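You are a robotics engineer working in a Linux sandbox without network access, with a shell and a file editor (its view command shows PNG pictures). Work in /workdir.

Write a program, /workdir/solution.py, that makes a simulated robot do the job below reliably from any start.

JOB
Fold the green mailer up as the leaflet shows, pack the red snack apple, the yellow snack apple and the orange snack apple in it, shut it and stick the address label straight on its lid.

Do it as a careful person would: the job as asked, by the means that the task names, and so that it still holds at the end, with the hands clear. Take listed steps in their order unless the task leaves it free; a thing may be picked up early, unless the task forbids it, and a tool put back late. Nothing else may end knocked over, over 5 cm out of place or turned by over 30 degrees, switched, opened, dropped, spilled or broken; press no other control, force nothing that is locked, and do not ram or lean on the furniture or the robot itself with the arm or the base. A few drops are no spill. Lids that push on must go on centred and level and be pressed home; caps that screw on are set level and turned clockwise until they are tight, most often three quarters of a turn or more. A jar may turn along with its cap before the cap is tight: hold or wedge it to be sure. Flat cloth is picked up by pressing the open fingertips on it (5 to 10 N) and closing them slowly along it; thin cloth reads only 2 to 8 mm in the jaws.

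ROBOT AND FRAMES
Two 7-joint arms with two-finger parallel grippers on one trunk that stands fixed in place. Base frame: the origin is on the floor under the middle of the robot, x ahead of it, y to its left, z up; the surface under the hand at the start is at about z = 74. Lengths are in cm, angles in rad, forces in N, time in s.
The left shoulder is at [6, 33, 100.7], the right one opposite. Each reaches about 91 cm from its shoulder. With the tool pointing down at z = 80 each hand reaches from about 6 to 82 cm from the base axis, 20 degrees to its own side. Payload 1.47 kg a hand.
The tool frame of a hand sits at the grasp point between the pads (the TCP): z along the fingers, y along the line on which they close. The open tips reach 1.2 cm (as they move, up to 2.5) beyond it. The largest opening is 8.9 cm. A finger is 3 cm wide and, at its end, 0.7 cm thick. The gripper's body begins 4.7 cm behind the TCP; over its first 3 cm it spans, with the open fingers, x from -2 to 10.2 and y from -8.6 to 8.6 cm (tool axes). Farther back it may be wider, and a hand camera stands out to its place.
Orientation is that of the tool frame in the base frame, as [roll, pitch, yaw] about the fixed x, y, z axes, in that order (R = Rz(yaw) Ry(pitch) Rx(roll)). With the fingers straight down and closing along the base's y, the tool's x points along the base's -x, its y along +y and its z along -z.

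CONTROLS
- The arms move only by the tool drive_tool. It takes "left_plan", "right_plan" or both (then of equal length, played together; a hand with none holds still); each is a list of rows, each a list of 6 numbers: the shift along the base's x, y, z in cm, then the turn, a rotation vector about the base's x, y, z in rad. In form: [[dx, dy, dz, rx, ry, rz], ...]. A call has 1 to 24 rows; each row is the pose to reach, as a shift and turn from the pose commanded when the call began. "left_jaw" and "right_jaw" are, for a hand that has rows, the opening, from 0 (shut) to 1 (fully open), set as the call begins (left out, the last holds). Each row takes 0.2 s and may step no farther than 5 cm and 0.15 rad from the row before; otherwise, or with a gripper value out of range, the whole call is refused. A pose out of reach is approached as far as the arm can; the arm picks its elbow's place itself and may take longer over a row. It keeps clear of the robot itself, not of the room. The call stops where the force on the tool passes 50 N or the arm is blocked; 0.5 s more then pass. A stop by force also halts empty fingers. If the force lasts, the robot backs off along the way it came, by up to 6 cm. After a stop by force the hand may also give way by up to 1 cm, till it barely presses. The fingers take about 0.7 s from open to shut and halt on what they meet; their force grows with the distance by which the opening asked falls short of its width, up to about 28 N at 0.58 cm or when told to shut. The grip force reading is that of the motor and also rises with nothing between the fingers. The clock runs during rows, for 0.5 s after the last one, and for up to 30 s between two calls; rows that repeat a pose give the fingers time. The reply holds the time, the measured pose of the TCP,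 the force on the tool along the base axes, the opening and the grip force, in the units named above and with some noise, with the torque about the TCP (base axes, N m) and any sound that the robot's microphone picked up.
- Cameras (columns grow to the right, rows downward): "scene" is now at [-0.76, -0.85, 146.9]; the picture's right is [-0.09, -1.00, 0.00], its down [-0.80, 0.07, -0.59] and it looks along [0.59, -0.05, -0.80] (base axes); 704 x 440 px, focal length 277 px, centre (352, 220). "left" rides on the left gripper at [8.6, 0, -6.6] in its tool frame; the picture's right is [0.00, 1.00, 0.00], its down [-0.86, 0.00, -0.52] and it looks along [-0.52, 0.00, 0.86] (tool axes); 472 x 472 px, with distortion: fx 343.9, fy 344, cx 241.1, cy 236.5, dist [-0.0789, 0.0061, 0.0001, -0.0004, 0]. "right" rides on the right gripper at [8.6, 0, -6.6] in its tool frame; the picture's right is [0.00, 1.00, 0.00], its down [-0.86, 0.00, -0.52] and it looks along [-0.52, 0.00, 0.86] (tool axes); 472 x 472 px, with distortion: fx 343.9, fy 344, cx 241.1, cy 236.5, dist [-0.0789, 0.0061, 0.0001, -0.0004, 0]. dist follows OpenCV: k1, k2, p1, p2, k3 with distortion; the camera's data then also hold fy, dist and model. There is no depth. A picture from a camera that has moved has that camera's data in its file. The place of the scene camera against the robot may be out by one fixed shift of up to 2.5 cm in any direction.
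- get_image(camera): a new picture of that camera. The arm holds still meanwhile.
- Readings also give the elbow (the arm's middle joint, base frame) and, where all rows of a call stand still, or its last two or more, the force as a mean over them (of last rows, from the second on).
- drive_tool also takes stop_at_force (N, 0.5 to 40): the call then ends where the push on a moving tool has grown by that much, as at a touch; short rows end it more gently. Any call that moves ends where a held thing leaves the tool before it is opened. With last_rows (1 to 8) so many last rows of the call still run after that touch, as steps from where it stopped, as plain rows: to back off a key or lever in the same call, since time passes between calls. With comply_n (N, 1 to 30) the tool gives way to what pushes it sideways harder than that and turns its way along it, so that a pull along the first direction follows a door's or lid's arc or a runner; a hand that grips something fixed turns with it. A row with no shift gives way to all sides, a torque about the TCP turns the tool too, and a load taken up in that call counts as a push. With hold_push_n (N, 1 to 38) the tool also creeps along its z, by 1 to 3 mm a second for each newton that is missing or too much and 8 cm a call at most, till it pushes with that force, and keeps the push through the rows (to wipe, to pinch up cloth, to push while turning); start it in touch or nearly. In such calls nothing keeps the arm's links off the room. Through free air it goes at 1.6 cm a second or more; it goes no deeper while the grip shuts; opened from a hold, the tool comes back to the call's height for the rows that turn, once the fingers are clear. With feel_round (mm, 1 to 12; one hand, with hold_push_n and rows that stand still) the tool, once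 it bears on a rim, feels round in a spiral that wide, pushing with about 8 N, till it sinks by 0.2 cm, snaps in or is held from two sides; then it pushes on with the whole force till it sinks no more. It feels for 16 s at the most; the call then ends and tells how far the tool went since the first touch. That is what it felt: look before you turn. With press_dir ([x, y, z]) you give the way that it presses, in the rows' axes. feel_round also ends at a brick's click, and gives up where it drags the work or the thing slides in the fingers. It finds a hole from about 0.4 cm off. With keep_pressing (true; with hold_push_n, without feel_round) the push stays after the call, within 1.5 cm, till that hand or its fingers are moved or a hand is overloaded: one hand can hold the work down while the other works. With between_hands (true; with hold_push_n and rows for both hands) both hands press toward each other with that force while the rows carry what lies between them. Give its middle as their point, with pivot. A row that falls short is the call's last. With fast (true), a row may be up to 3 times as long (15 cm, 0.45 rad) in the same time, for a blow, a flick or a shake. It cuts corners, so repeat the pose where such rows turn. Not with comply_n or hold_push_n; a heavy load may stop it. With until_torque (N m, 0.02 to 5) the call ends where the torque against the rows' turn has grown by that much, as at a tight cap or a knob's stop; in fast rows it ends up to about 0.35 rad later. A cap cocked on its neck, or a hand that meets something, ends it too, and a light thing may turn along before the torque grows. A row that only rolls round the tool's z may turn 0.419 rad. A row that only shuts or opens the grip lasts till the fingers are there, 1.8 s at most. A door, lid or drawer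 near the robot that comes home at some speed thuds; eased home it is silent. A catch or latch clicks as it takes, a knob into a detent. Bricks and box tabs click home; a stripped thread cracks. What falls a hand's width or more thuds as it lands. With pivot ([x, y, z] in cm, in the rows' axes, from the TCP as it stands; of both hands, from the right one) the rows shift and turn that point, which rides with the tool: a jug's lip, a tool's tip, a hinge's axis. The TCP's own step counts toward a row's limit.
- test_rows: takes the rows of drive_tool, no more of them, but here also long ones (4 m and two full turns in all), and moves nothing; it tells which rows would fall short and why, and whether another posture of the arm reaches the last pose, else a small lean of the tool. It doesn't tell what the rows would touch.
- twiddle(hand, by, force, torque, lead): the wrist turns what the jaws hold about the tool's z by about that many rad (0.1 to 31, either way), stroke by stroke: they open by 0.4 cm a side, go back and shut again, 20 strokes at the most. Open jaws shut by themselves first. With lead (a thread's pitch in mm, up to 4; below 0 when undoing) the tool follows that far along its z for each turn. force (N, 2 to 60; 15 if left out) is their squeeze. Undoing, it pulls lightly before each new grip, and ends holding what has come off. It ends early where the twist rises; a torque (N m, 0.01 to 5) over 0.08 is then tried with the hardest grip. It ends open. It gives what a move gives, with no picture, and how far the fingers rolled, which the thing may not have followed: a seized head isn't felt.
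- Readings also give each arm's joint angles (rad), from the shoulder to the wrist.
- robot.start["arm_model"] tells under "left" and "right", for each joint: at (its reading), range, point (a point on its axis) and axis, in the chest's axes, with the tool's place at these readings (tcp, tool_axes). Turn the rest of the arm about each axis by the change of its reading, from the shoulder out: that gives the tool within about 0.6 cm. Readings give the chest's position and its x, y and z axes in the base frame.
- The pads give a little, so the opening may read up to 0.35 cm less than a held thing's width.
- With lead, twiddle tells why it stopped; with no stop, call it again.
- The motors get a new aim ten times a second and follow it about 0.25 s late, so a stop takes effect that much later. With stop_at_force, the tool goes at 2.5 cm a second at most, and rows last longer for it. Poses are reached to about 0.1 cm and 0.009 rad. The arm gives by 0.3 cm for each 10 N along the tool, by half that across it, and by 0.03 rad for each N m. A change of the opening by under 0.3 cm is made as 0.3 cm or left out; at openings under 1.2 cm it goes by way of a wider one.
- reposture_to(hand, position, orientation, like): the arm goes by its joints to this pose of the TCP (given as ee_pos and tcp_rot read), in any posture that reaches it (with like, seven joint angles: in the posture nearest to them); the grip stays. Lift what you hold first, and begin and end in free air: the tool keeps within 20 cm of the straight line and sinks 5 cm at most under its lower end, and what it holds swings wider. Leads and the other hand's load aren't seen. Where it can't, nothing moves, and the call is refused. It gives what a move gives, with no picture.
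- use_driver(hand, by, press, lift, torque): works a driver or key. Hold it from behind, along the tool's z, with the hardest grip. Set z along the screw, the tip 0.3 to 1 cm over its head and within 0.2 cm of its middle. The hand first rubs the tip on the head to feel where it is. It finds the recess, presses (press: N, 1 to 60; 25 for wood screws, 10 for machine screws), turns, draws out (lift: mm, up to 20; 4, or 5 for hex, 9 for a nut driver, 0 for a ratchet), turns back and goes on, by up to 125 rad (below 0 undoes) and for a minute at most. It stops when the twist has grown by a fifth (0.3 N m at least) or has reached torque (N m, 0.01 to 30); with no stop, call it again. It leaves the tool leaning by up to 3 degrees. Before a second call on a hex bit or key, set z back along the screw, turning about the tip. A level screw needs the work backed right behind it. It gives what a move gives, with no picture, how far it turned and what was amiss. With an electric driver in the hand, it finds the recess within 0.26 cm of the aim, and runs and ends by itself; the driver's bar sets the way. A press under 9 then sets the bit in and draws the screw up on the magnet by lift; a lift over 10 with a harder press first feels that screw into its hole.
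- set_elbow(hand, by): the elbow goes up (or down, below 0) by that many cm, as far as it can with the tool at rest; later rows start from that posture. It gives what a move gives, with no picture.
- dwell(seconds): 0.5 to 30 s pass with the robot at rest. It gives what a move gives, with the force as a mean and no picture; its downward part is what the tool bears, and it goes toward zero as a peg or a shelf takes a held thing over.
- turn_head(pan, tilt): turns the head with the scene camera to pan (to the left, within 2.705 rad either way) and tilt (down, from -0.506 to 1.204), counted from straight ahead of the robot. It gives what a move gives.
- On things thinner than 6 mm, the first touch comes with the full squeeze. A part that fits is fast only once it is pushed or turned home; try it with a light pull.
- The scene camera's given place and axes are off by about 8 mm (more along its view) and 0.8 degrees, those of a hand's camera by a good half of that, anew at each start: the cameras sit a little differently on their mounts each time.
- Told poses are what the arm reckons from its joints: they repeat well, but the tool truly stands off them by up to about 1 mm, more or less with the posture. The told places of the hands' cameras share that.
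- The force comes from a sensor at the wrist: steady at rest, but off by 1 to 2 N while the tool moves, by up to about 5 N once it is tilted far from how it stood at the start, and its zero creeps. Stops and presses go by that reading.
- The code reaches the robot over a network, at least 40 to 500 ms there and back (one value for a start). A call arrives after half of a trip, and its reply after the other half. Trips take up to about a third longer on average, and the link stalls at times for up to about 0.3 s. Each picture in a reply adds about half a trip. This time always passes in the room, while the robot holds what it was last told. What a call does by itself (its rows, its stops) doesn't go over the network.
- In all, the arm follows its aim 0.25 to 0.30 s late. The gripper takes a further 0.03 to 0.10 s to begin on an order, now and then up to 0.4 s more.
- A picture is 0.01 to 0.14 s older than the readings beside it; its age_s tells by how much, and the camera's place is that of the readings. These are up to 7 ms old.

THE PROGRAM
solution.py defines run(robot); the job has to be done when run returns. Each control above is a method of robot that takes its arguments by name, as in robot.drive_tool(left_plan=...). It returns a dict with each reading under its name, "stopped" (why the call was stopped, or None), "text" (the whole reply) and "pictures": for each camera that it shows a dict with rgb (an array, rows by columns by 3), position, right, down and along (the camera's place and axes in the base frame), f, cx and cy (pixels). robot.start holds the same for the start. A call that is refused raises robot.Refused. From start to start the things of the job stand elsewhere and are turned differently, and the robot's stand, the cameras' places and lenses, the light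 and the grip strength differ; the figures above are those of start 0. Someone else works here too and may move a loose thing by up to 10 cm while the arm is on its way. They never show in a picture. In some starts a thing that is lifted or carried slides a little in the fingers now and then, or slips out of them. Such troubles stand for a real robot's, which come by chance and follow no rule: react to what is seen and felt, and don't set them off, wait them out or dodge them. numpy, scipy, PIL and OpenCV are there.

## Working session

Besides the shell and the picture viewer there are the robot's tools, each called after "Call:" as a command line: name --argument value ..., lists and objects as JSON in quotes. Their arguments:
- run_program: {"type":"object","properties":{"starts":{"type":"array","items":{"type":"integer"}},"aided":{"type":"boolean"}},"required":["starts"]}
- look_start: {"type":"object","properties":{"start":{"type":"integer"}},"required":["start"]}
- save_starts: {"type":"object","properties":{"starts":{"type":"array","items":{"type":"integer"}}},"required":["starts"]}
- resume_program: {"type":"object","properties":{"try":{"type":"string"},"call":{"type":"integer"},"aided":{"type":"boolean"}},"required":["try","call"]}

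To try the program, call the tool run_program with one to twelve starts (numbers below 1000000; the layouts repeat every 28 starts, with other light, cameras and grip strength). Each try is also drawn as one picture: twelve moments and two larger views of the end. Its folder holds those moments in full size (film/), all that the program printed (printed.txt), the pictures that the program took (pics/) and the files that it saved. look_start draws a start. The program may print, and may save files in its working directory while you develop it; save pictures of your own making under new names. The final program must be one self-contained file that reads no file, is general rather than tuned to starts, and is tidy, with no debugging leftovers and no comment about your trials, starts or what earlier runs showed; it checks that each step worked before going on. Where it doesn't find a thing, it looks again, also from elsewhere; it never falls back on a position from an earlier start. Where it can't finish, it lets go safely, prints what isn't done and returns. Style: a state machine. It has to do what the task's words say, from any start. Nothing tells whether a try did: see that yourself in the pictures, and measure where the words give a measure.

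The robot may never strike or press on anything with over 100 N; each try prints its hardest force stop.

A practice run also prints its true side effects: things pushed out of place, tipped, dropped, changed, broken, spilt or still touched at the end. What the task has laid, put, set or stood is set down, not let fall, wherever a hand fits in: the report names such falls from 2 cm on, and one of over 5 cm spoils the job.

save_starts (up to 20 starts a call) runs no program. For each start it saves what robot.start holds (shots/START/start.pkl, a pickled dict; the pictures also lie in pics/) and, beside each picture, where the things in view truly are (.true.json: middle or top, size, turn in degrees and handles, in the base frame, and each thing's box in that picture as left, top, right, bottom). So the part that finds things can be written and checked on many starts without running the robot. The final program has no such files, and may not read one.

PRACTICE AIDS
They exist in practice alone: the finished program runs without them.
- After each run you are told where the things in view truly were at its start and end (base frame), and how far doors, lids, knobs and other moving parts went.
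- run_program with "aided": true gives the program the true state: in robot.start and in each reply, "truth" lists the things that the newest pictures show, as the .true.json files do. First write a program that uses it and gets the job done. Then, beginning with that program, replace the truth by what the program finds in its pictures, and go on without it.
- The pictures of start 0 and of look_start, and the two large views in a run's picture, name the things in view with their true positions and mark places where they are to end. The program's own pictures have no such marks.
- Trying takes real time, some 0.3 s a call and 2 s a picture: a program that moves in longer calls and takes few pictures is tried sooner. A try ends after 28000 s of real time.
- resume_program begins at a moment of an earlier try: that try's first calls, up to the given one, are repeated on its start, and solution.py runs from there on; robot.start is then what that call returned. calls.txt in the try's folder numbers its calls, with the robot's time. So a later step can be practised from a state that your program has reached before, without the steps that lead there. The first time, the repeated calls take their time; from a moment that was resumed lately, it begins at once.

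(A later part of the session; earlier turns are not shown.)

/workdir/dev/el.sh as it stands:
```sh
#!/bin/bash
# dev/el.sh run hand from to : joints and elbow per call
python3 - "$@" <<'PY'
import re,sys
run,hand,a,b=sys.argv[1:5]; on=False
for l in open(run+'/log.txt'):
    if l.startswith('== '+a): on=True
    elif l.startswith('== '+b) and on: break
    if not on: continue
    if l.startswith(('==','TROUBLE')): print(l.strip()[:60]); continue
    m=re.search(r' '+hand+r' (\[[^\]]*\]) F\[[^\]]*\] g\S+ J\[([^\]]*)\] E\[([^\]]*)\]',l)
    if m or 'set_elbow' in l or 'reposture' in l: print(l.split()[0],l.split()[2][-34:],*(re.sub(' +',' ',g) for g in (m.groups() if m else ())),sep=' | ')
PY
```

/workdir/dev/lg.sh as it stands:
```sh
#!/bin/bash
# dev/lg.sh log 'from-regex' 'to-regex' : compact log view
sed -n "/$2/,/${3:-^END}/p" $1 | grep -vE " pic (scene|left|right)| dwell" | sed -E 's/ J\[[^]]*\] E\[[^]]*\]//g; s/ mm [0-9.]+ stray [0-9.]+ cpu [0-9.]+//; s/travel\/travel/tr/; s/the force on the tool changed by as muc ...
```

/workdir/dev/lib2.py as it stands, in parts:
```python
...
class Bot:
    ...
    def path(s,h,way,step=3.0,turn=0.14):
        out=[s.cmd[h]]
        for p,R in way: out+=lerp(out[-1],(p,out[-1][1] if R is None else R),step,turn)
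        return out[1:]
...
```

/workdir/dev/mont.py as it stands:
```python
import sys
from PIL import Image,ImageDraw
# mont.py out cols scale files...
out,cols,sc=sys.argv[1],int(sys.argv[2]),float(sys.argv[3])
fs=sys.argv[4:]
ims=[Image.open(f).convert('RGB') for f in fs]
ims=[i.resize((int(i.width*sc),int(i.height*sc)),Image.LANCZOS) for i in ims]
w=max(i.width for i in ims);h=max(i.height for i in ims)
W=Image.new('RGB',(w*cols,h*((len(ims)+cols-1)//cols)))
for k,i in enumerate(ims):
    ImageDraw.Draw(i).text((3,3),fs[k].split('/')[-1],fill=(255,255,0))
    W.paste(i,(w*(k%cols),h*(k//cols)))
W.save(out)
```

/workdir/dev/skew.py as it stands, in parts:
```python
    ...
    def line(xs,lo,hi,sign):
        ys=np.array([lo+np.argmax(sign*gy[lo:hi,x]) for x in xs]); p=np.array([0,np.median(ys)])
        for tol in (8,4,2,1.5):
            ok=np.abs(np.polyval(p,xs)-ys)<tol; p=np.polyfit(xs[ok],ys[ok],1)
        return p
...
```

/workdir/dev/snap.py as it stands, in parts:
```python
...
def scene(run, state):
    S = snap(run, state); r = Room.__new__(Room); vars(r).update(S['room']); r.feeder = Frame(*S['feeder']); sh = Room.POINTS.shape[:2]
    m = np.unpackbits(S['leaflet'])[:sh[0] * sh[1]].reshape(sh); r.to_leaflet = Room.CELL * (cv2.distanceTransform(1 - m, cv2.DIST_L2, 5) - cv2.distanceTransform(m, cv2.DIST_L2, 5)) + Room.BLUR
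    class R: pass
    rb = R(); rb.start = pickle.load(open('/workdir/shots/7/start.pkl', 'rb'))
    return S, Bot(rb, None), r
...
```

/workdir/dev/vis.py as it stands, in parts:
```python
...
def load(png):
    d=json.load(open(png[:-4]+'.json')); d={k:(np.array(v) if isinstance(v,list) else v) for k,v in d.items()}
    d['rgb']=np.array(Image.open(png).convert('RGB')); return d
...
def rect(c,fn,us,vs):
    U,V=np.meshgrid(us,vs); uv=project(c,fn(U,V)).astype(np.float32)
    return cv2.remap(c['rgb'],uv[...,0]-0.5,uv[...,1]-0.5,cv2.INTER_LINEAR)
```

```bash
cd /workdir; sed -n 235,300p runs/066_start148/calls.txt | paste - - - - ; python3 - <<'EOF'
import re
for s in (62,63,80,64,79,71):
    for l in open(f'runs/060_start{s}/log.txt'):
        if l.startswith('PLAN'): print(s, s%28, l[:40], re.findall(r"'left latch': \([^)]*\)|'close': \([^)]*\)",l))
EOF
dev/el.sh runs/060_start62 R 'left latch' 'right latch'; dev/el.sh runs/060_start80 R 'place' 'shut' | tail -50
```

```text
235 427.7 s drive_tool	236 429.6 s drive_tool	237 431.9 s drive_tool	238 437.4 s drive_tool
239 440.0 s drive_tool	240 440.2 s get_image	241 440.4 s get_image	242 446.6 s drive_tool
243 449.1 s drive_tool	244 450.0 s drive_tool	245 452.5 s drive_tool	246 454.1 s drive_tool
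247 459.7 s drive_tool	248 462.2 s drive_tool	249 463.3 s dwell	250 463.5 s get_image
251 463.7 s get_image	252 464.1 s get_image	253 466.1 s drive_tool	254 467.9 s drive_tool
255 469.7 s drive_tool	256 471.2 s drive_tool	257 472.9 s drive_tool	258 474.6 s drive_tool
259 477.5 s drive_tool	260 481.6 s drive_tool	261 481.8 s get_image	262 484.9 s drive_tool
263 485.1 s get_image	264 485.3 s get_image	265 488.4 s drive_tool	266 488.5 s get_image
267 492.7 s drive_tool	268 492.8 s get_image	269 493.1 s get_image	270 495.0 s drive_tool
271 496.4 s drive_tool	272 497.4 s drive_tool	273 500.5 s drive_tool	274 500.6 s get_image
275 501.0 s get_image	276 505.1 s drive_tool	277 506.5 s drive_tool	278 508.1 s drive_tool
279 510.6 s drive_tool	280 512.5 s drive_tool	281 513.4 s drive_tool	282 514.3 s drive_tool
283 515.6 s drive_tool	284 520.6 s drive_tool	285 522.1 s drive_tool	286 524.4 s drive_tool
287 527.8 s drive_tool	288 527.9 s get_image	289 528.2 s get_image	290 528.9 s get_image
291 529.9 s drive_tool	292 531.8 s drive_tool	293 531.9 s get_image	294 532.2 s get_image
295 534.4 s drive_tool	296 535.3 s drive_tool	297 536.2 s drive_tool	298 537.5 s drive_tool
299 537.6 s get_image	300 537.9 s get_image		
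62 6 PLAN edge [ 0.  27.2] right -68.75 feede ["'left latch': ('l', 45, -14, -90)", "'close': ('r', 48, -8, -100)"]
63 7 PLAN edge [-0.01 31.98] right -64.75 fee ["'left latch': ('l', 48, -10, -90)", "'close': ('r', 48, -8, -100)"]
80 24 PLAN edge [-0.01 27.07] right -69.0 feed ["'left latch': ('l', 48, -10, -90)", "'close': ('r', 45, -18, -100)"]
64 8 PLAN edge [-0.  37.3] right -54.5 feeder ["'left latch': ('l', 48, 0, -90)", "'close': ('r', 48, -2, -100)"]
79 23 PLAN edge [-0.   37.16] right -65.0 feed ["'left latch': ('l', 48, -10, -90)", "'close': ('r', 48, -8, -100)"]
71 15 PLAN edge [-0.   42.19] right -59.0 feed ["'left latch': ('l', 50, 0, -90)", "'close': ('r', 50, -6, -100)"]
== left latch call 200 t=401 apples [[59.0, -39.5], [66.1, -
202 | latch/ready/hold | [ 6.96 5.84 16.92] | -0.6 0.3 0.3 2.2 1.1 1.4 -2.5 |  19 -40 127
206 | latch/stand_back_wall | [ 7.01 5. 16.84] | -0.6 0.3 0.3 2.2 1.1 1.4 -2.6 |  18 -39 127
207 | latch/stand_back_wall/bear | [ 6.98 5.04 16.72] | -0.6 0.3 0.3 2.2 1.1 1.4 -2.6 |  18 -39 127
208 | latch/stand_back_wall/bear | [ 6.98 5.09 16.72] | -0.6 0.3 0.3 2.2 1.1 1.4 -2.6 |  18 -39 127
209 | latch/stand_back_wall | [ 6.99 6.16 16.8 ] | -0.6 0.3 0.3 2.1 1.1 1.4 -2.5 |  19 -40 127
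== right flap call 239 t=473 apples [[59.0, -39.5], [66.1, -
241 | hold/stand_aside/let_go | [ 7.01 6.18 16.91] | -0.6 0.4 0.3 2.1 1.1 1.4 -2.5 |  19 -40 126
242 | let_go/leave_lid/grip | [ 7.07 6.19 16.93] | -0.6 0.4 0.3 2.1 1.1 1.4 -2.5 |  19 -40 126
243 | stand_aside/let_go/leave_lid | [19.45 6.44 23.93] | -0.7 0.4 0.2 1.9 0.9 1.7 -2.4 |  18 -42 126
244 | stand_aside/travel/travel | [24.21 -7.65 38.51] | -0.7 -0.6 0.3 2. 0.2 1.7 -0.4 |  -2 -25 128
253 | lookout/travel/travel | [18. -2.96 16.9 ] | -1.1 -0.6 1.3 2.2 0.7 1.2 1.4 |  3 -16 125
256 | raise_side/travel/travel | [26.46 0.01 11.01] | -1.3 0.3 1.1 2.4 0.9 1. 2.3 |  13 -42 128
258 | flap/raise_side | [23.67 -0.01 0.99] | -1.1 0.6 0.9 2.4 0.8 0.6 2.2 |  19 -49 122
265 | flap/raise_side | [ 5.69 -1.02 8.37] | -0.9 0.5 1.2 2.4 1.2 0.4 2.3 |  20 -42 125
266 | flap/raise_side | [ 5.69 -0.93 6.4 ] | -0.8 0.6 1.2 2.4 1.3 0.3 2.2 |  22 -43 124
267 | flap/raise_side | [18.01 -1.51 16.97] | -1.9 0.3 1.9 2.5 0.9 0.8 2.5 |  8 -43 129
268 | lookout/travel/travel | [18. -2.94 17.01] | -1.6 0.3 2.1 2.3 -0.3 1. 2.2 |  10 -39 130
271 | stand_aside/travel/travel | [ 38.14 -10.28 38.53] | -1.7 1. 2.4 1.9 -0.7 2. 0.7 |  7 -57 119
272 | stand_aside/untwist | [37.88 4.69 38.53] | -1.3 0.8 2. 1.5 -0.8 1.9 0.5 |  16 -51 122
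273 | set_elbow
274 | reposture_to
275 | stand_aside/untwist | [ 38.18 -10.37 38.48] | -0.5 -0.5 0.2 2. 0.1 1.7 -0.3 |  -2 -27 129
398 | approach/travel/travel | [ 4.25 -4.54 11.84] |  1.5 0.2 -0.8 2.1 -0.1 0.9 -2.3 |  10 -24 129
400 | pack/set_apple_down | [2.56 1.05 9.32] |  1.3 0.4 -0.7 2. 0. 0.8 -2.5 |  13 -18 126
401 | pack/set_apple_down | [4.03 2.2 1.9 ] |  1.2 0.6 -0.6 2. 0.1 0.7 -2.5 |  15 -16 123
402 | pack/set_apple_down/grip | [4.01 2.18 2.01] |  1.2 0.6 -0.6 2. 0.1 0.7 -2.5 |  15 -16 123
403 | pack/set_apple_down | [2.51 0.89 9.44] |  1.3 0.4 -0.7 2. -0. 0.8 -2.5 |  13 -19 126
404 | pack | [ 4.15 -4.64 11.86] |  1.5 0.2 -0.7 2.2 -0.2 0.9 -2.3 |  10 -24 129
== pack call 404 t=689 apples [[60.3, -40.0]]
405 | look_inside/travel/travel | [ 3.16 -4.44 21.77] |  1.7 0.1 -1. 1.9 0. 1.2 0.9 |  10 -27 130
406 | look_inside/travel/travel | [ 2.93 -4.5 17.02] |  1.8 0.2 -1.2 2. 0.2 1. 2.1 |  9 -24 129
409 | stand_aside/travel/travel | [ 38.24 -11.42 38.47] |  1.4 -1. -0.7 1.9 -0.7 2. 0.7 |  6 -56 119
411 | pick/travel/travel | [39.55 11.64 13.71] |  2. -1.4 -1.4 1.8 -1.4 1.8 -1.3 |  22 -57 106
413 | pack/pick/take_apple | [39.33 11.28 8.68] |  2. -1.5 -1.4 1.9 -1.5 1.7 -1.3 |  22 -58 104
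414 | pack/pick/take_apple | [39.62 11.48 2.66] |  1.9 -1.6 -1.5 1.9 -1.6 1.6 -1.3 |  22 -58 101
415 | pick/take_apple/grip | [39.67 11.51 1.7 ] |  1.9 -1.6 -1.5 1.9 -1.6 1.6 -1.3 |  22 -58 101
416 | pack/pick/take_apple | [39.7 11.51 12.69] |  2. -1.4 -1.4 1.8 -1.4 1.7 -1.3 |  22 -58 106
417 | approach/travel/travel | [-0.43 -4.93 11.68] |  2.7 -1.3 -1.4 2. -1.3 1.6 -1.6 |  33 -41 109
420 | pack/set_apple_down | [-0.2 -2.88 9.49] |  2.7 -1.3 -1.5 2. -1.4 1.6 -1.6 |  34 -41 108
421 | pack/set_apple_down | [-0.3 -2.41 2.03] |  2.7 -1.4 -1.6 2. -1.5 1.5 -1.6 |  34 -41 105
422 | pack/set_apple_down/grip | [-0.29 -2.42 2.17] |  2.7 -1.4 -1.6 2. -1.5 1.5 -1.6 |  34 -41 105
423 | pack/set_apple_down | [-0.24 -2.9 9.7 ] |  2.7 -1.3 -1.5 2. -1.4 1.6 -1.6 |  34 -41 108
424 | pack | [-0.34 -4.89 11.94] |  2.7 -1.3 -1.4 2. -1.3 1.6 -1.6 |  33 -41 109
== pack call 424 t=725 apples []
425 | look_inside/travel/travel | [ 1.54 -3.92 20.05] |  2.5 -1. -1.3 2.1 -1.3 1.5 1.9 |  28 -44 117
426 | look_inside/travel/travel | [ 2.97 -4.49 17.01] |  2.5 -1. -1.5 2. -1. 1.4 2.9 |  28 -42 118
== right wing call 428 t=732 apples []
435 | stand_aside/travel/travel | [ 38.11 -11.34 38.54] |  1.9 -1.3 -0.6 1.9 -0.9 2.4 1.  |  17 -58 112
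437 | lookout/travel/travel | [17.99 -2.96 17. ] |  1.5 -1.5 -1. 2.4 -1.1 1.8 2.6 |  9 -62 106
440 | fold_wing/travel/travel | [19.94 9.56 15.79] |  1.4 -1.1 -1.7 2.1 -0.1 1.1 3.  |  6 -60 113
441 | right_wing/wing/fold_wing | [13.9 8.01 12.83] |  1.5 -0.9 -1.8 2.2 0.2 0.9 2.8 |  8 -58 118
442 | wing/fold_wing/flatten | [ 4.41 3.9 12.82] |  1.4 -0.9 -1.6 2.6 0.4 0.4 2.7 |  7 -56 119
443 | wing/fold_wing/flatten | [ 4.28 4.39 12.77] |  1.4 -0.9 -1.6 2.6 0.4 0.4 2.7 |  8 -56 119
444 | wing/fold_wing/flatten | [11.58 2.3 12.76] |  1.2 -0.8 -1.7 2.5 0.3 0.8 2.7 |  4 -55 121
445 | right_wing/wing/fold_wing | [16.56 2.35 14.82] |  1.1 -0.8 -1.6 2.4 0.3 0.9 2.7 |  2 -54 121
446 | lookout/travel/travel | [17.96 -2.95 17. ] |  0.8 -0.6 -0.8 2.5 -0.5 1.1 2.1 |  -1 -46 127
== left wing call 448 t=767 apples []
449 | lookout/travel/travel | [18.03 -3.01 16.95] |  0.8 -0.6 -0.8 2.5 -0.5 1.1 2.1 |  -1 -46 127
452 | grip_wing/travel/travel | [14.97 4.09 17.06] |  1.3 -1. -1.9 2.3 0.4 1.1 1.  |  5 -59 116
453 | left_wing/hold_wing/grip_wing | [ 6.17 4.08 15.01] |  1.5 -1. -1.8 2.4 0.5 0.9 1.  |  9 -59 115
454 | left_wing/hold_wing/grip_wing | [ 6.24 4.26 15.01] |  1.5 -1. -1.8 2.4 0.5 0.9 1.  |  9 -59 115
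455 | left_wing/hold_wing/grip_wing | [ 6.24 4.83 14.99] |  1.5 -1. -1.8 2.4 0.5 0.9 1.  |  9 -59 115
456 | left_wing/hold_wing/grip_wing | [ 6.22 5.42 15. ] |  1.5 -1. -1.9 2.3 0.5 0.9 1.  |  10 -59 114
457 | left_wing/hold_wing/grip_wing | [ 6.22 5.67 15.02] |  1.5 -1. -1.9 2.3 0.5 0.9 1.  |  10 -59 114
== tuck call 473 t=806 apples []
== crease call 483 t=821 apples []
487 | crease/crease_lid | [ 6.14 1.75 13.89] |  1.3 -1.2 -1.8 2.6 0.4 0.7 0.5 |  4 -61 111
488 | crease/crease_lid | [ 6.16 1.61 13.73] |  1.3 -1.2 -1.8 2.6 0.4 0.7 0.5 |  4 -61 111
489 | crease/crease_lid | [ 6.2 1.05 13.52] |  1.3 -1.2 -1.8 2.6 0.4 0.7 0.5 |  4 -61 111
490 | crease/crease_lid | [ 6.21 0.59 13.19] |  1.3 -1.2 -1.8 2.6 0.4 0.7 0.4 |  4 -61 111
491 | crease/crease_lid | [18.03 0.65 18.25] |  1. -1. -1.8 2.4 0.3 1.1 0.6 |  -2 -58 115
492 | lookout/travel/travel | [18.03 -2.96 17.03] |  0.3 -0.4 -0.3 2.6 -0.2 1. 1.8 |  -2 -36 129
```

```bash
cd /workdir; grep -n "class Room" -A75 src/b_sight.py; cat > dev/wall.py <<'EOF'
import sys; sys.path.insert(0,'dev')
from vis import *
from PIL import ImageDraw
import glob
tiles=[]
for s in sys.argv[1:]:
    c=load(glob.glob(f'shots/{s}/pics/*scene.png')[0])
    us=np.arange(-30,-110,-0.4); vs=np.arange(70,-10,-0.4)
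    im=rect(c,lambda U,V: np.stack([V,U,0*U],-1),us,vs)
    T=Image.fromarray(np.clip(im*1.5,0,255).astype(np.uint8)); d=ImageDraw.Draw(T); d.text((2,2),s,fill='red')
    for y in (-60,-70,-80,-90): d.line([((-30-y)/0.4,190),((-30-y)/0.4,200)],fill='red'); d.text(((-30-y)/0.4-6,178),str(-y),fill='yellow')
    tiles.append(T)
W=Image.new('RGB',(200*7,200*((len(tiles)+6)//7)))
for k,T in enumerate(tiles): W.paste(T,(200*(k%7),200*(k//7)))
W.save('dev/m.png')
EOF
python3 dev/wall.py $(seq 0 27)
python3 - <<'EOF'
import re,glob
rows={}
for d in sorted(glob.glob('/workdir/runs/0[56]*/log.txt')):
    s=int(d.split('start')[1].split('/')[0]); t=open(d).read()
    m=re.search(r'PLAN edge .*? right (\S+)',t)
    if not m: continue
    ys=[int(x.split()[1]) for x in re.findall(r' [Rr] \[[^\]]*\] F\[[^\]]*\] g\S+ J\[[^\]]*\] E\[([^\]]*)\]',t)]
    rows.setdefault(s%28,[]).append((float(m[1]),min(ys)))
for k in sorted(rows): print(k,rows[k][0][0],[y for _,y in rows[k]])
EOF
```

```text
324:class Room:
325-    """What stays where it is: the table's edges, the wall on its right, the leaflet and the label feeder."""
326-
327-    CELL, BLUR, WALL_GAP = 0.25, 1.5, 7
328-    POINTS = grid(np.arange(15, 115, CELL), np.arange(-95, 95, CELL), TABLE)
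329-
330-    def __init__(self, view, state, feeder, apples):
331-        self.feeder = frame_of(feeder)
332-        xs, ys = self.POINTS[:, 0, 0], self.POINTS[0, :, 1]
333-        pixels = view.project(self.POINTS, state)
334-        level = cv2.GaussianBlur(view.level, (0, 0), 0.8)
335-        plain = view.colours['pale'] & (np.hypot(*np.gradient(level)) < 0.02 * level)
336-        covered = sample(grown(MAILER.silhouette(state, view) | FEEDER.silhouette({**state, **feeder}, view), 5),
337-                         pixels) > 0.5
338-        for apple in apples:
339-            covered |= np.linalg.norm(self.POINTS[..., :2] - apple, axis=-1) < 7
340-        plain = sample(plain, pixels) > 0.5
341-        top = largest_patch(grown(~grown(~(plain | covered), 4), 4))
342-        bare = grown(top & plain, 6) & view.chart('pale', self.POINTS, state)
343-        columns = np.flatnonzero((top & plain).sum(axis=0) > 60)
344-        front = xs[bare[:, columns].argmax(axis=0)]
345-        if len(columns) < 200:
346-            raise Trouble('the table top is not in sight')
347-        self.line = vec(0, np.percentile(front, 35))
348-        for width in (3, 1.5, 0.7):
349-            near = np.abs(front - self.edge(ys[columns])) < width
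350-            self.line = np.polyfit(ys[columns][near], front[near], 1)
351-        depth = self.POINTS[..., 0] - self.edge(self.POINTS[..., 1])
352-        self.right = float(np.median(ys[bare[(xs > self.edge(0) + 12) & (xs < self.edge(0) + 36)].argmax(axis=1)]))
353-        clutter = ~top & (depth > 25) & (depth < 64) & (ys > self.right + 3) & (ys < ys[columns[-1]] - 10)
354-        leaflet = np.zeros(top.shape, np.uint8)
355-        cells = cv2.findNonZero(largest_patch(grown(~grown(~clutter, 8), 8)).astype(np.uint8))
356-        if cells is not None:
357-            cv2.fillConvexPoly(leaflet, cv2.convexHull(cells), 1)
358-        leaflet = np.maximum.accumulate(leaflet)
359-        outside, inside = (cv2.distanceTransform(mask, cv2.DIST_L2, 5) for mask in (1 - leaflet, leaflet))
360-        self.to_leaflet = self.CELL * (outside - inside) + self.BLUR
361-
362-    def edge(self, y):
363-        """The x of the table's front edge."""
364-        return np.polyval(self.line, y)
365-
366-    def on_table(self, place):
367-        return 0 < place[0] - self.edge(place[1]) < 70 and 0 < place[1] - self.right < 127
368-
369-    def clearance(self, points):
370-        """How near the points come to the feeder, the wall or the leaflet, which leans back."""
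371-        beyond = np.abs(self.feeder.local(points) - vec(0, 3.15, 0)) - vec(6, 5.15, FEEDER_TOP)
372-        height = points[:, 2:] - TABLE
373-        cells = ((points[:, :2] - height * vec(0.35, 0) - self.POINTS[0, 0, :2]) / self.CELL).astype(int)
374-        cells = np.clip(cells, 0, np.array(self.to_leaflet.shape) - 1)
375-        return min(np.linalg.norm(np.maximum(beyond, 0), axis=1).min(), self.to_leaflet[tuple(cells.T)].min(),
376-                   points[:, 1].min() - self.right + self.WALL_GAP)
377-
378-
379-class Eyes:
380-    """The cameras, and what they have shown of the mailer."""
381-
382-    CAMERAS = {'scene': 1.0, 'left': 0.6, 'right': 0.6}
383-
384-    def __init__(self, bot):
385-        self.bot, self.views, self.shapes, self.loose = bot, [], [], []
386-        self.state = dict.fromkeys([*MAILER.panels, *itertools.product(self.CAMERAS, range(6))], 0.0)
387-
388-    @property
389-    def box(self):
390-        return frame_of(self.state)
391-
392-    def view(self, camera):
393-        return View(camera, self.bot.ask('get_image', camera=camera)['pictures'][camera])
394-
395-    def calibrate(self, views):
396-        """Finds the flat blank and the errors of the cameras' mounts together."""
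397-        spreads = {'x': 3, 'y': 3, 'yaw': 5}
398-        for camera, scale in self.CAMERAS.items():
399-            spreads.update({(camera, i): scale * spread for i, spread in enumerate((0.6, 0.6, 1.2) + 3 * (0.014,))})
0 -70.0 [-56]
1 -69.25 [-55, -54]
2 -59.0 [-44, -57]
3 -70.5 [-56]
4 -69.0 [-55]
5 -60.5 [-56]
6 -69.5 [-48, -57]
7 -64.75 [-57]
8 -54.75 [-55, -54]
9 -59.75 [-59, -47, -47]
10 -65.0 [-61]
11 -69.5 [-42]
12 -69.5 [-63]
13 -60.25 [-50]
14 -74.25 [-49, -54, -61]
15 -59.5 [-50, -56]
16 -69.0 [-49, -46]
17 -74.75 [-54]
18 -75.0 [-52, -63, -54, -62]
19 -64.75 [-54, -52]
20 -60.0 [-54]
21 -65.0 [-56]
22 -64.5 [-59]
23 -65.25 [-62, -58]
24 -70.0 [-57, -62]
25 -64.375 [-47]
26 -69.75 [-51]
27 -64.75 [-50]
```

View /workdir/dev/m.png

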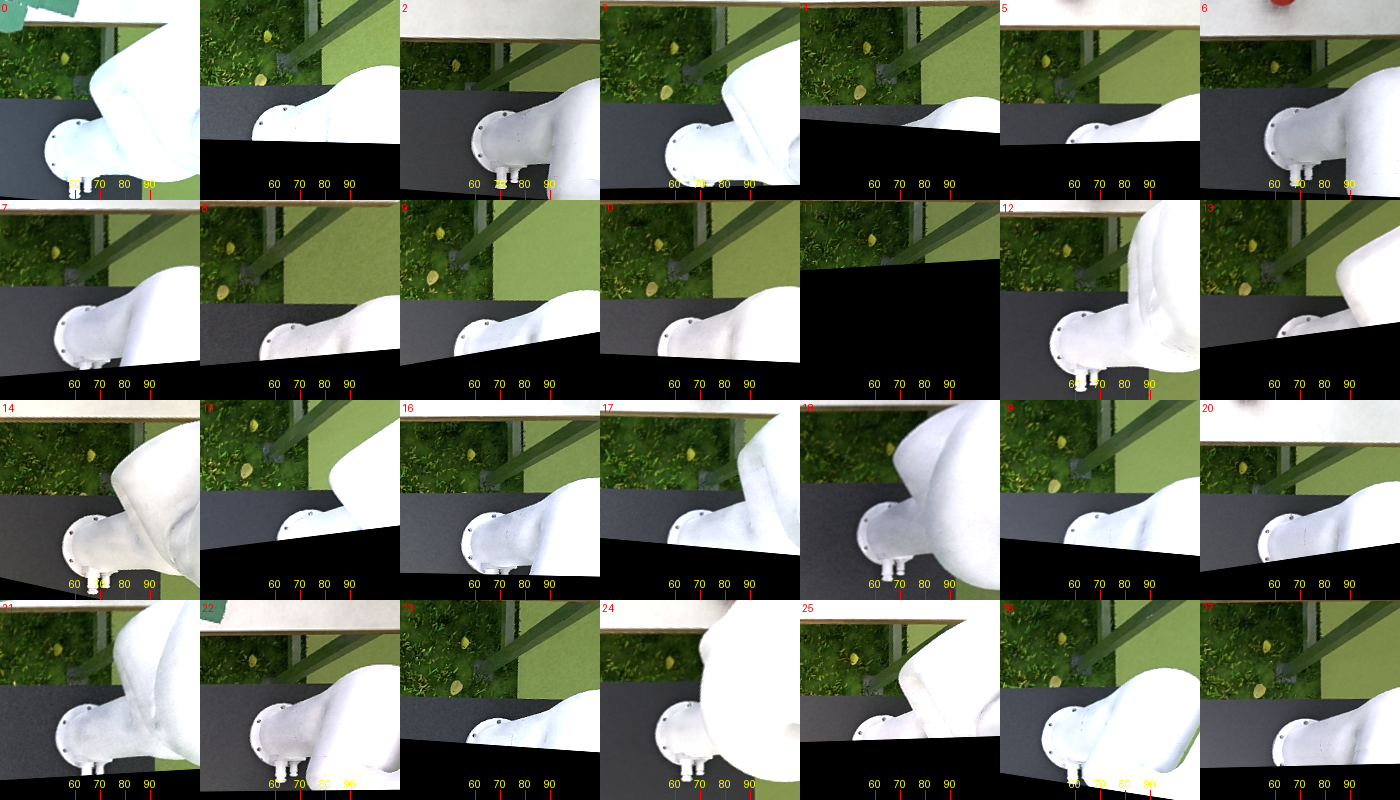

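```bash
cd /workdir; sed -n 150,222p runs/066_start166/calls.txt | paste - - - - -; cd runs/066_start166/pics; python3 /workdir/dev/mont.py /workdir/dev/m.png 4 0.62 162_scene.png 163_right.png 170_scene.png 171_right.png 176_scene.png 177_left.png 192_scene.png 194_scene.png 195_left.png 200_scene.png 201_right.png 207_left.png
```

```text
150 332.1 s drive_tool	151 333.2 s drive_tool	152 336.6 s drive_tool	153 337.0 s get_image	154 337.6 s get_image
155 341.5 s drive_tool	156 343.7 s drive_tool	157 347.4 s drive_tool	158 348.9 s drive_tool	159 350.9 s drive_tool
160 354.0 s drive_tool	161 355.5 s drive_tool	162 357.4 s drive_tool	163 359.4 s drive_tool	164 360.9 s drive_tool
165 362.8 s drive_tool	166 368.4 s drive_tool	167 372.1 s drive_tool	168 372.5 s get_image	169 376.2 s drive_tool
170 376.6 s get_image	171 377.2 s get_image	172 380.9 s drive_tool	173 382.3 s dwell	174 382.7 s get_image
175 386.4 s drive_tool	176 386.8 s get_image	177 387.6 s get_image	178 389.8 s drive_tool	179 391.5 s drive_tool
180 392.6 s drive_tool	181 396.6 s drive_tool	182 397.1 s get_image	183 397.7 s get_image	184 401.5 s drive_tool
185 403.6 s drive_tool	186 407.3 s drive_tool	187 408.8 s drive_tool	188 410.8 s drive_tool	189 413.7 s drive_tool
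190 417.4 s drive_tool	191 418.7 s drive_tool	192 420.7 s drive_tool	193 423.0 s drive_tool	194 426.5 s drive_tool
195 426.9 s get_image	196 427.5 s get_image	197 428.4 s get_image	198 429.8 s drive_tool	199 430.9 s drive_tool
200 431.3 s get_image	201 431.9 s get_image	202 435.8 s drive_tool	203 437.5 s drive_tool	204 440.3 s drive_tool
205 443.0 s drive_tool	206 447.4 s drive_tool	207 447.7 s get_image	208 448.4 s get_image	209 452.3 s drive_tool
210 453.8 s drive_tool	211 455.9 s drive_tool	212 458.7 s drive_tool	213 462.0 s drive_tool	214 463.2 s drive_tool
215 464.3 s drive_tool	216 465.8 s drive_tool	217 471.2 s drive_tool	218 472.9 s drive_tool	219 475.5 s drive_tool
220 479.1 s drive_tool	221 479.5 s get_image	222 480.1 s get_image		
```

View /workdir/dev/m.png

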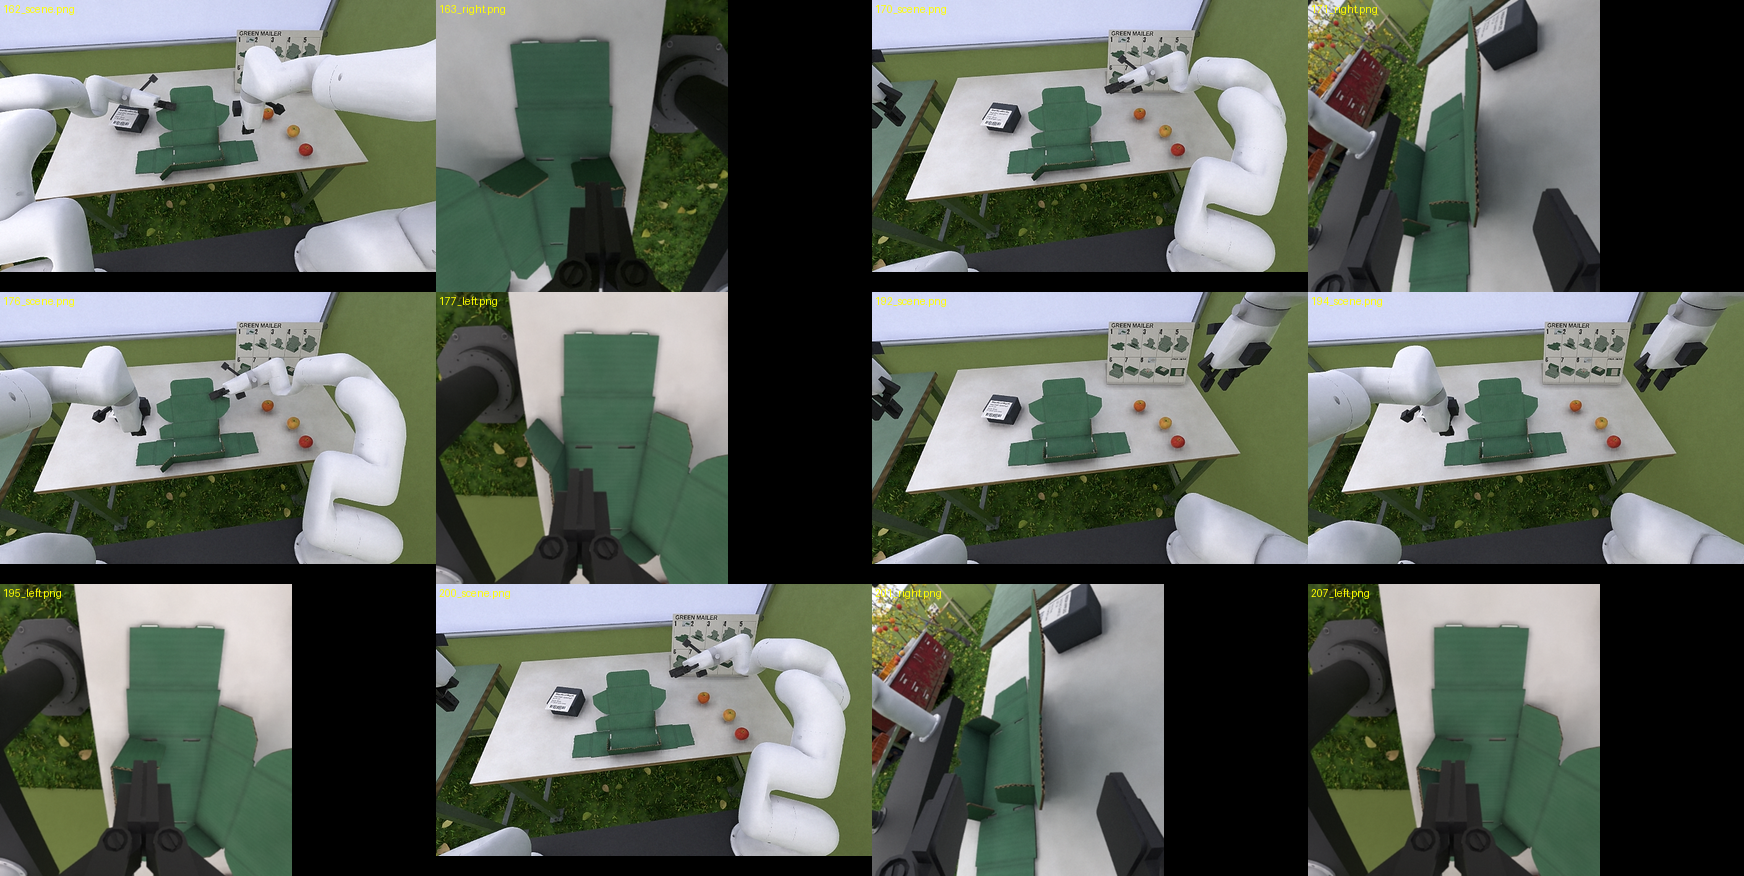

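```bash
cd /workdir; grep PLAN runs/051_start54/log.txt | cut -c1-600; W=200 dev/lg.sh runs/051_start54/log.txt '== left ears' '== left flap'; dev/el.sh runs/051_start54 L 'left ears' 'left flap' | tail -12; python3 - <<'EOF'
import re,glob
# force at the call that goes in behind the back ear, all logged runs
out=[]
for d in sorted(glob.glob('/workdir/runs/0[56]*/log.txt')):
    for l in open(d):
        m=re.search(r'ears/fold_ears ([LR]) \[([^\]]*)\] F\[([^\]]*)\] g\S+ J\[([^\]]*)\]',l)
        if m:
            p=[float(x) for x in m[2].split()]
            if p[1]>10 and p[2]<2.5:
                f=[int(x) for x in m[3].split()]
                if max(map(abs,f))>3: print(d[14:-8],m[1],p,f,m[4])
EOF
```

```text
PLAN edge [-0.  37.1] right -69.75 feeder [66.55 29.77 74.  ] -106.39690721513271 (66.7, 29.9, 81.5, -107.0, 0) [(43.6, -35.5, 76.5), (54.1, -42.8, 76.6), (71.3, -25.4, 76.7)] {'back wall': ('r', 45, 0, -90), 'front wall': ('l', 45, 0, -90), 'right ears': ('r', 48, 0, -90), 'left ears': ('l', 48, 0, -90), 'left flap': ('l', 48, 0, -90), 'left latch': ('l', 48, 0, -90), 'right flap': ('r', 48, 0, -90), 'right latch': ('r', 48, 0, -90), 'pack': ('r', 48, 0, -90), 'close': ('r', 48, -8, -100)}
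== left ears call 140 t=302 apples [[54.5, -42.9], [44.2, -44.8], [66.2, -34.8]]
 142 306s hold/stand_aside/let_go L [-6.91 16.15 13.41] F[0 0 1] g0.31
 143 307s let_go/leave_lid/grip L [-6.97 16.16 13.43] F[0 0 0] g4.01
 144 309s stand_aside/let_go/leave_lid L [-19.33 18.6 19.57] F[0 1 0] g4.01
 145 313s stand_aside/tr L [-37.88 -11.07 38.58] F[0 1 0] g4.01
 146 318s poise_at_lid/tr R [17.96 18.36 18.29] F[0 0 0] g7.0
SEE 148 (48.01,0.17,-90.3) err [-0.03 -0.11 0.2 ] 0.3 tilt 0 | front=84 back=53/52 RfrontE=92/92 RbackE=95/94 LfrontE=-41
 149 321s ready/hold/grip_lid R [7.46 16.12 13.65] F[0 0 0] g7.0
 150 322s hold/grip_lid/grip R [6.96 16.07 13.47] F[0 0 0] g0.31
 151 324s ears/ready/hold R [6.97 16.08 13.48] F[0 0 0] g0.31
 152 327s lookout/tr L [-17.98 -3.03 16.99] F[0 0 0] g0.0
SEE 154 (47.84,0.03,-89.7) err [0.03 -0.04 0.2 ] -0.3 tilt 0 | front=84 back=53/52 RfrontE=92 RbackE=95/94 LfrontE=-41/-37
 155 331s fold_ears/tr L [-17.01 -13.05 12.03] F[0 1 0] g0.0
 156 334s ears/fold_ears L [-13.29 -9.05 2.13] F[0 0 0] g0.0
 157 337s ears/fold_ears/flatten L [-6.37 -4.1 2.15] F[-1 1 0] g0.0
 158 339s ears/fold_ears/flatten L [-6.26 -4.86 2.14] F[0 2 0] g0.0
 159 340s ears/fold_ears/flatten L [-12.41 -2.75 2.13] F[0 1 0] g0.0
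 160 343s ears/fold_ears L [-13.69 11.24 1.39] F[0 1 1] g0.0
 161 347s ears/fold_ears/flatten L [-6.32 6.59 4.26] F[0 0 0] g0.0
 162 348s ears/fold_ears/flatten L [-6.26 7. 4.2 ] F[-2 -2 4] g0.0
 163 350s ears/fold_ears/flatten L [-12.29 5.54 5.11] F[0 1 0] g0.0
 164 352s ears/fold_ears L [-20.07 -2.12 13.99] F[0 1 0] g0.0
 165 356s lookout/tr L [-18.07 -3.03 16.98] F[0 1 0] g0.0
SEE 167 (47.91,-0.01,-89.8) err [-0.01 -0.01 0.1 ] -0.2 tilt 0 | front=78 back=53/52 RfrontE=92 RbackE=95/94 LfrontE=92/92 LbackE=95/94
== left flap call 167 t=356 apples [[54.5, -42.9], [44.2, -44.8], [66.2, -34.8]]
152 | lookout/travel/travel | [-17.98 -3.03 16.99] | -0.3 -0.2 0.6 2.3 0.1 1. 1.8 |  6 30 130
155 | fold_ears/travel/travel | [-17.01 -13.05 12.03] | -0.3 -0.4 0.3 2.9 1.3 1.1 2.2 |  1 30 130
156 | ears/fold_ears | [-13.29 -9.05 2.13] | -0.2 0.2 0.4 2.7 1.6 0.8 1.8 |  16 34 128
157 | ears/fold_ears/flatten | [-6.37 -4.1 2.15] | -0.2 0.4 0.4 2.3 1.2 0.8 2.3 |  23 34 125
158 | ears/fold_ears/flatten | [-6.26 -4.86 2.14] | -0.2 0.4 0.4 2.3 1.2 0.8 2.2 |  23 34 125
159 | ears/fold_ears/flatten | [-12.41 -2.75 2.13] | -0.3 0.4 0.3 2.4 1.2 0.9 2.1 |  22 35 126
160 | ears/fold_ears | [-13.69 11.24 1.39] | -0.2 0.6 0.3 2. 1.2 0.8 2.2 |  27 36 121
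161 | ears/fold_ears/flatten | [-6.32 6.59 4.26] | -0.1 0.5 0.4 2.1 1.2 0.8 2.3 |  25 34 123
162 | ears/fold_ears/flatten | [-6.26 7. 4.2 ] | -0.1 0.6 0.4 2. 1.2 0.8 2.3 |  26 34 123
163 | ears/fold_ears/flatten | [-12.29 5.54 5.11] | -0.2 0.5 0.3 2.1 1.1 0.9 2.3 |  24 36 124
164 | ears/fold_ears | [-20.07 -2.12 13.99] | -0.4 -0. 0.2 2.5 1.1 1.1 2.3 |  10 33 130
165 | lookout/travel/travel | [-18.07 -3.03 16.98] | -0.1 -0.2 0.5 2.3 0.1 1. 1.9 |  6 30 130
```

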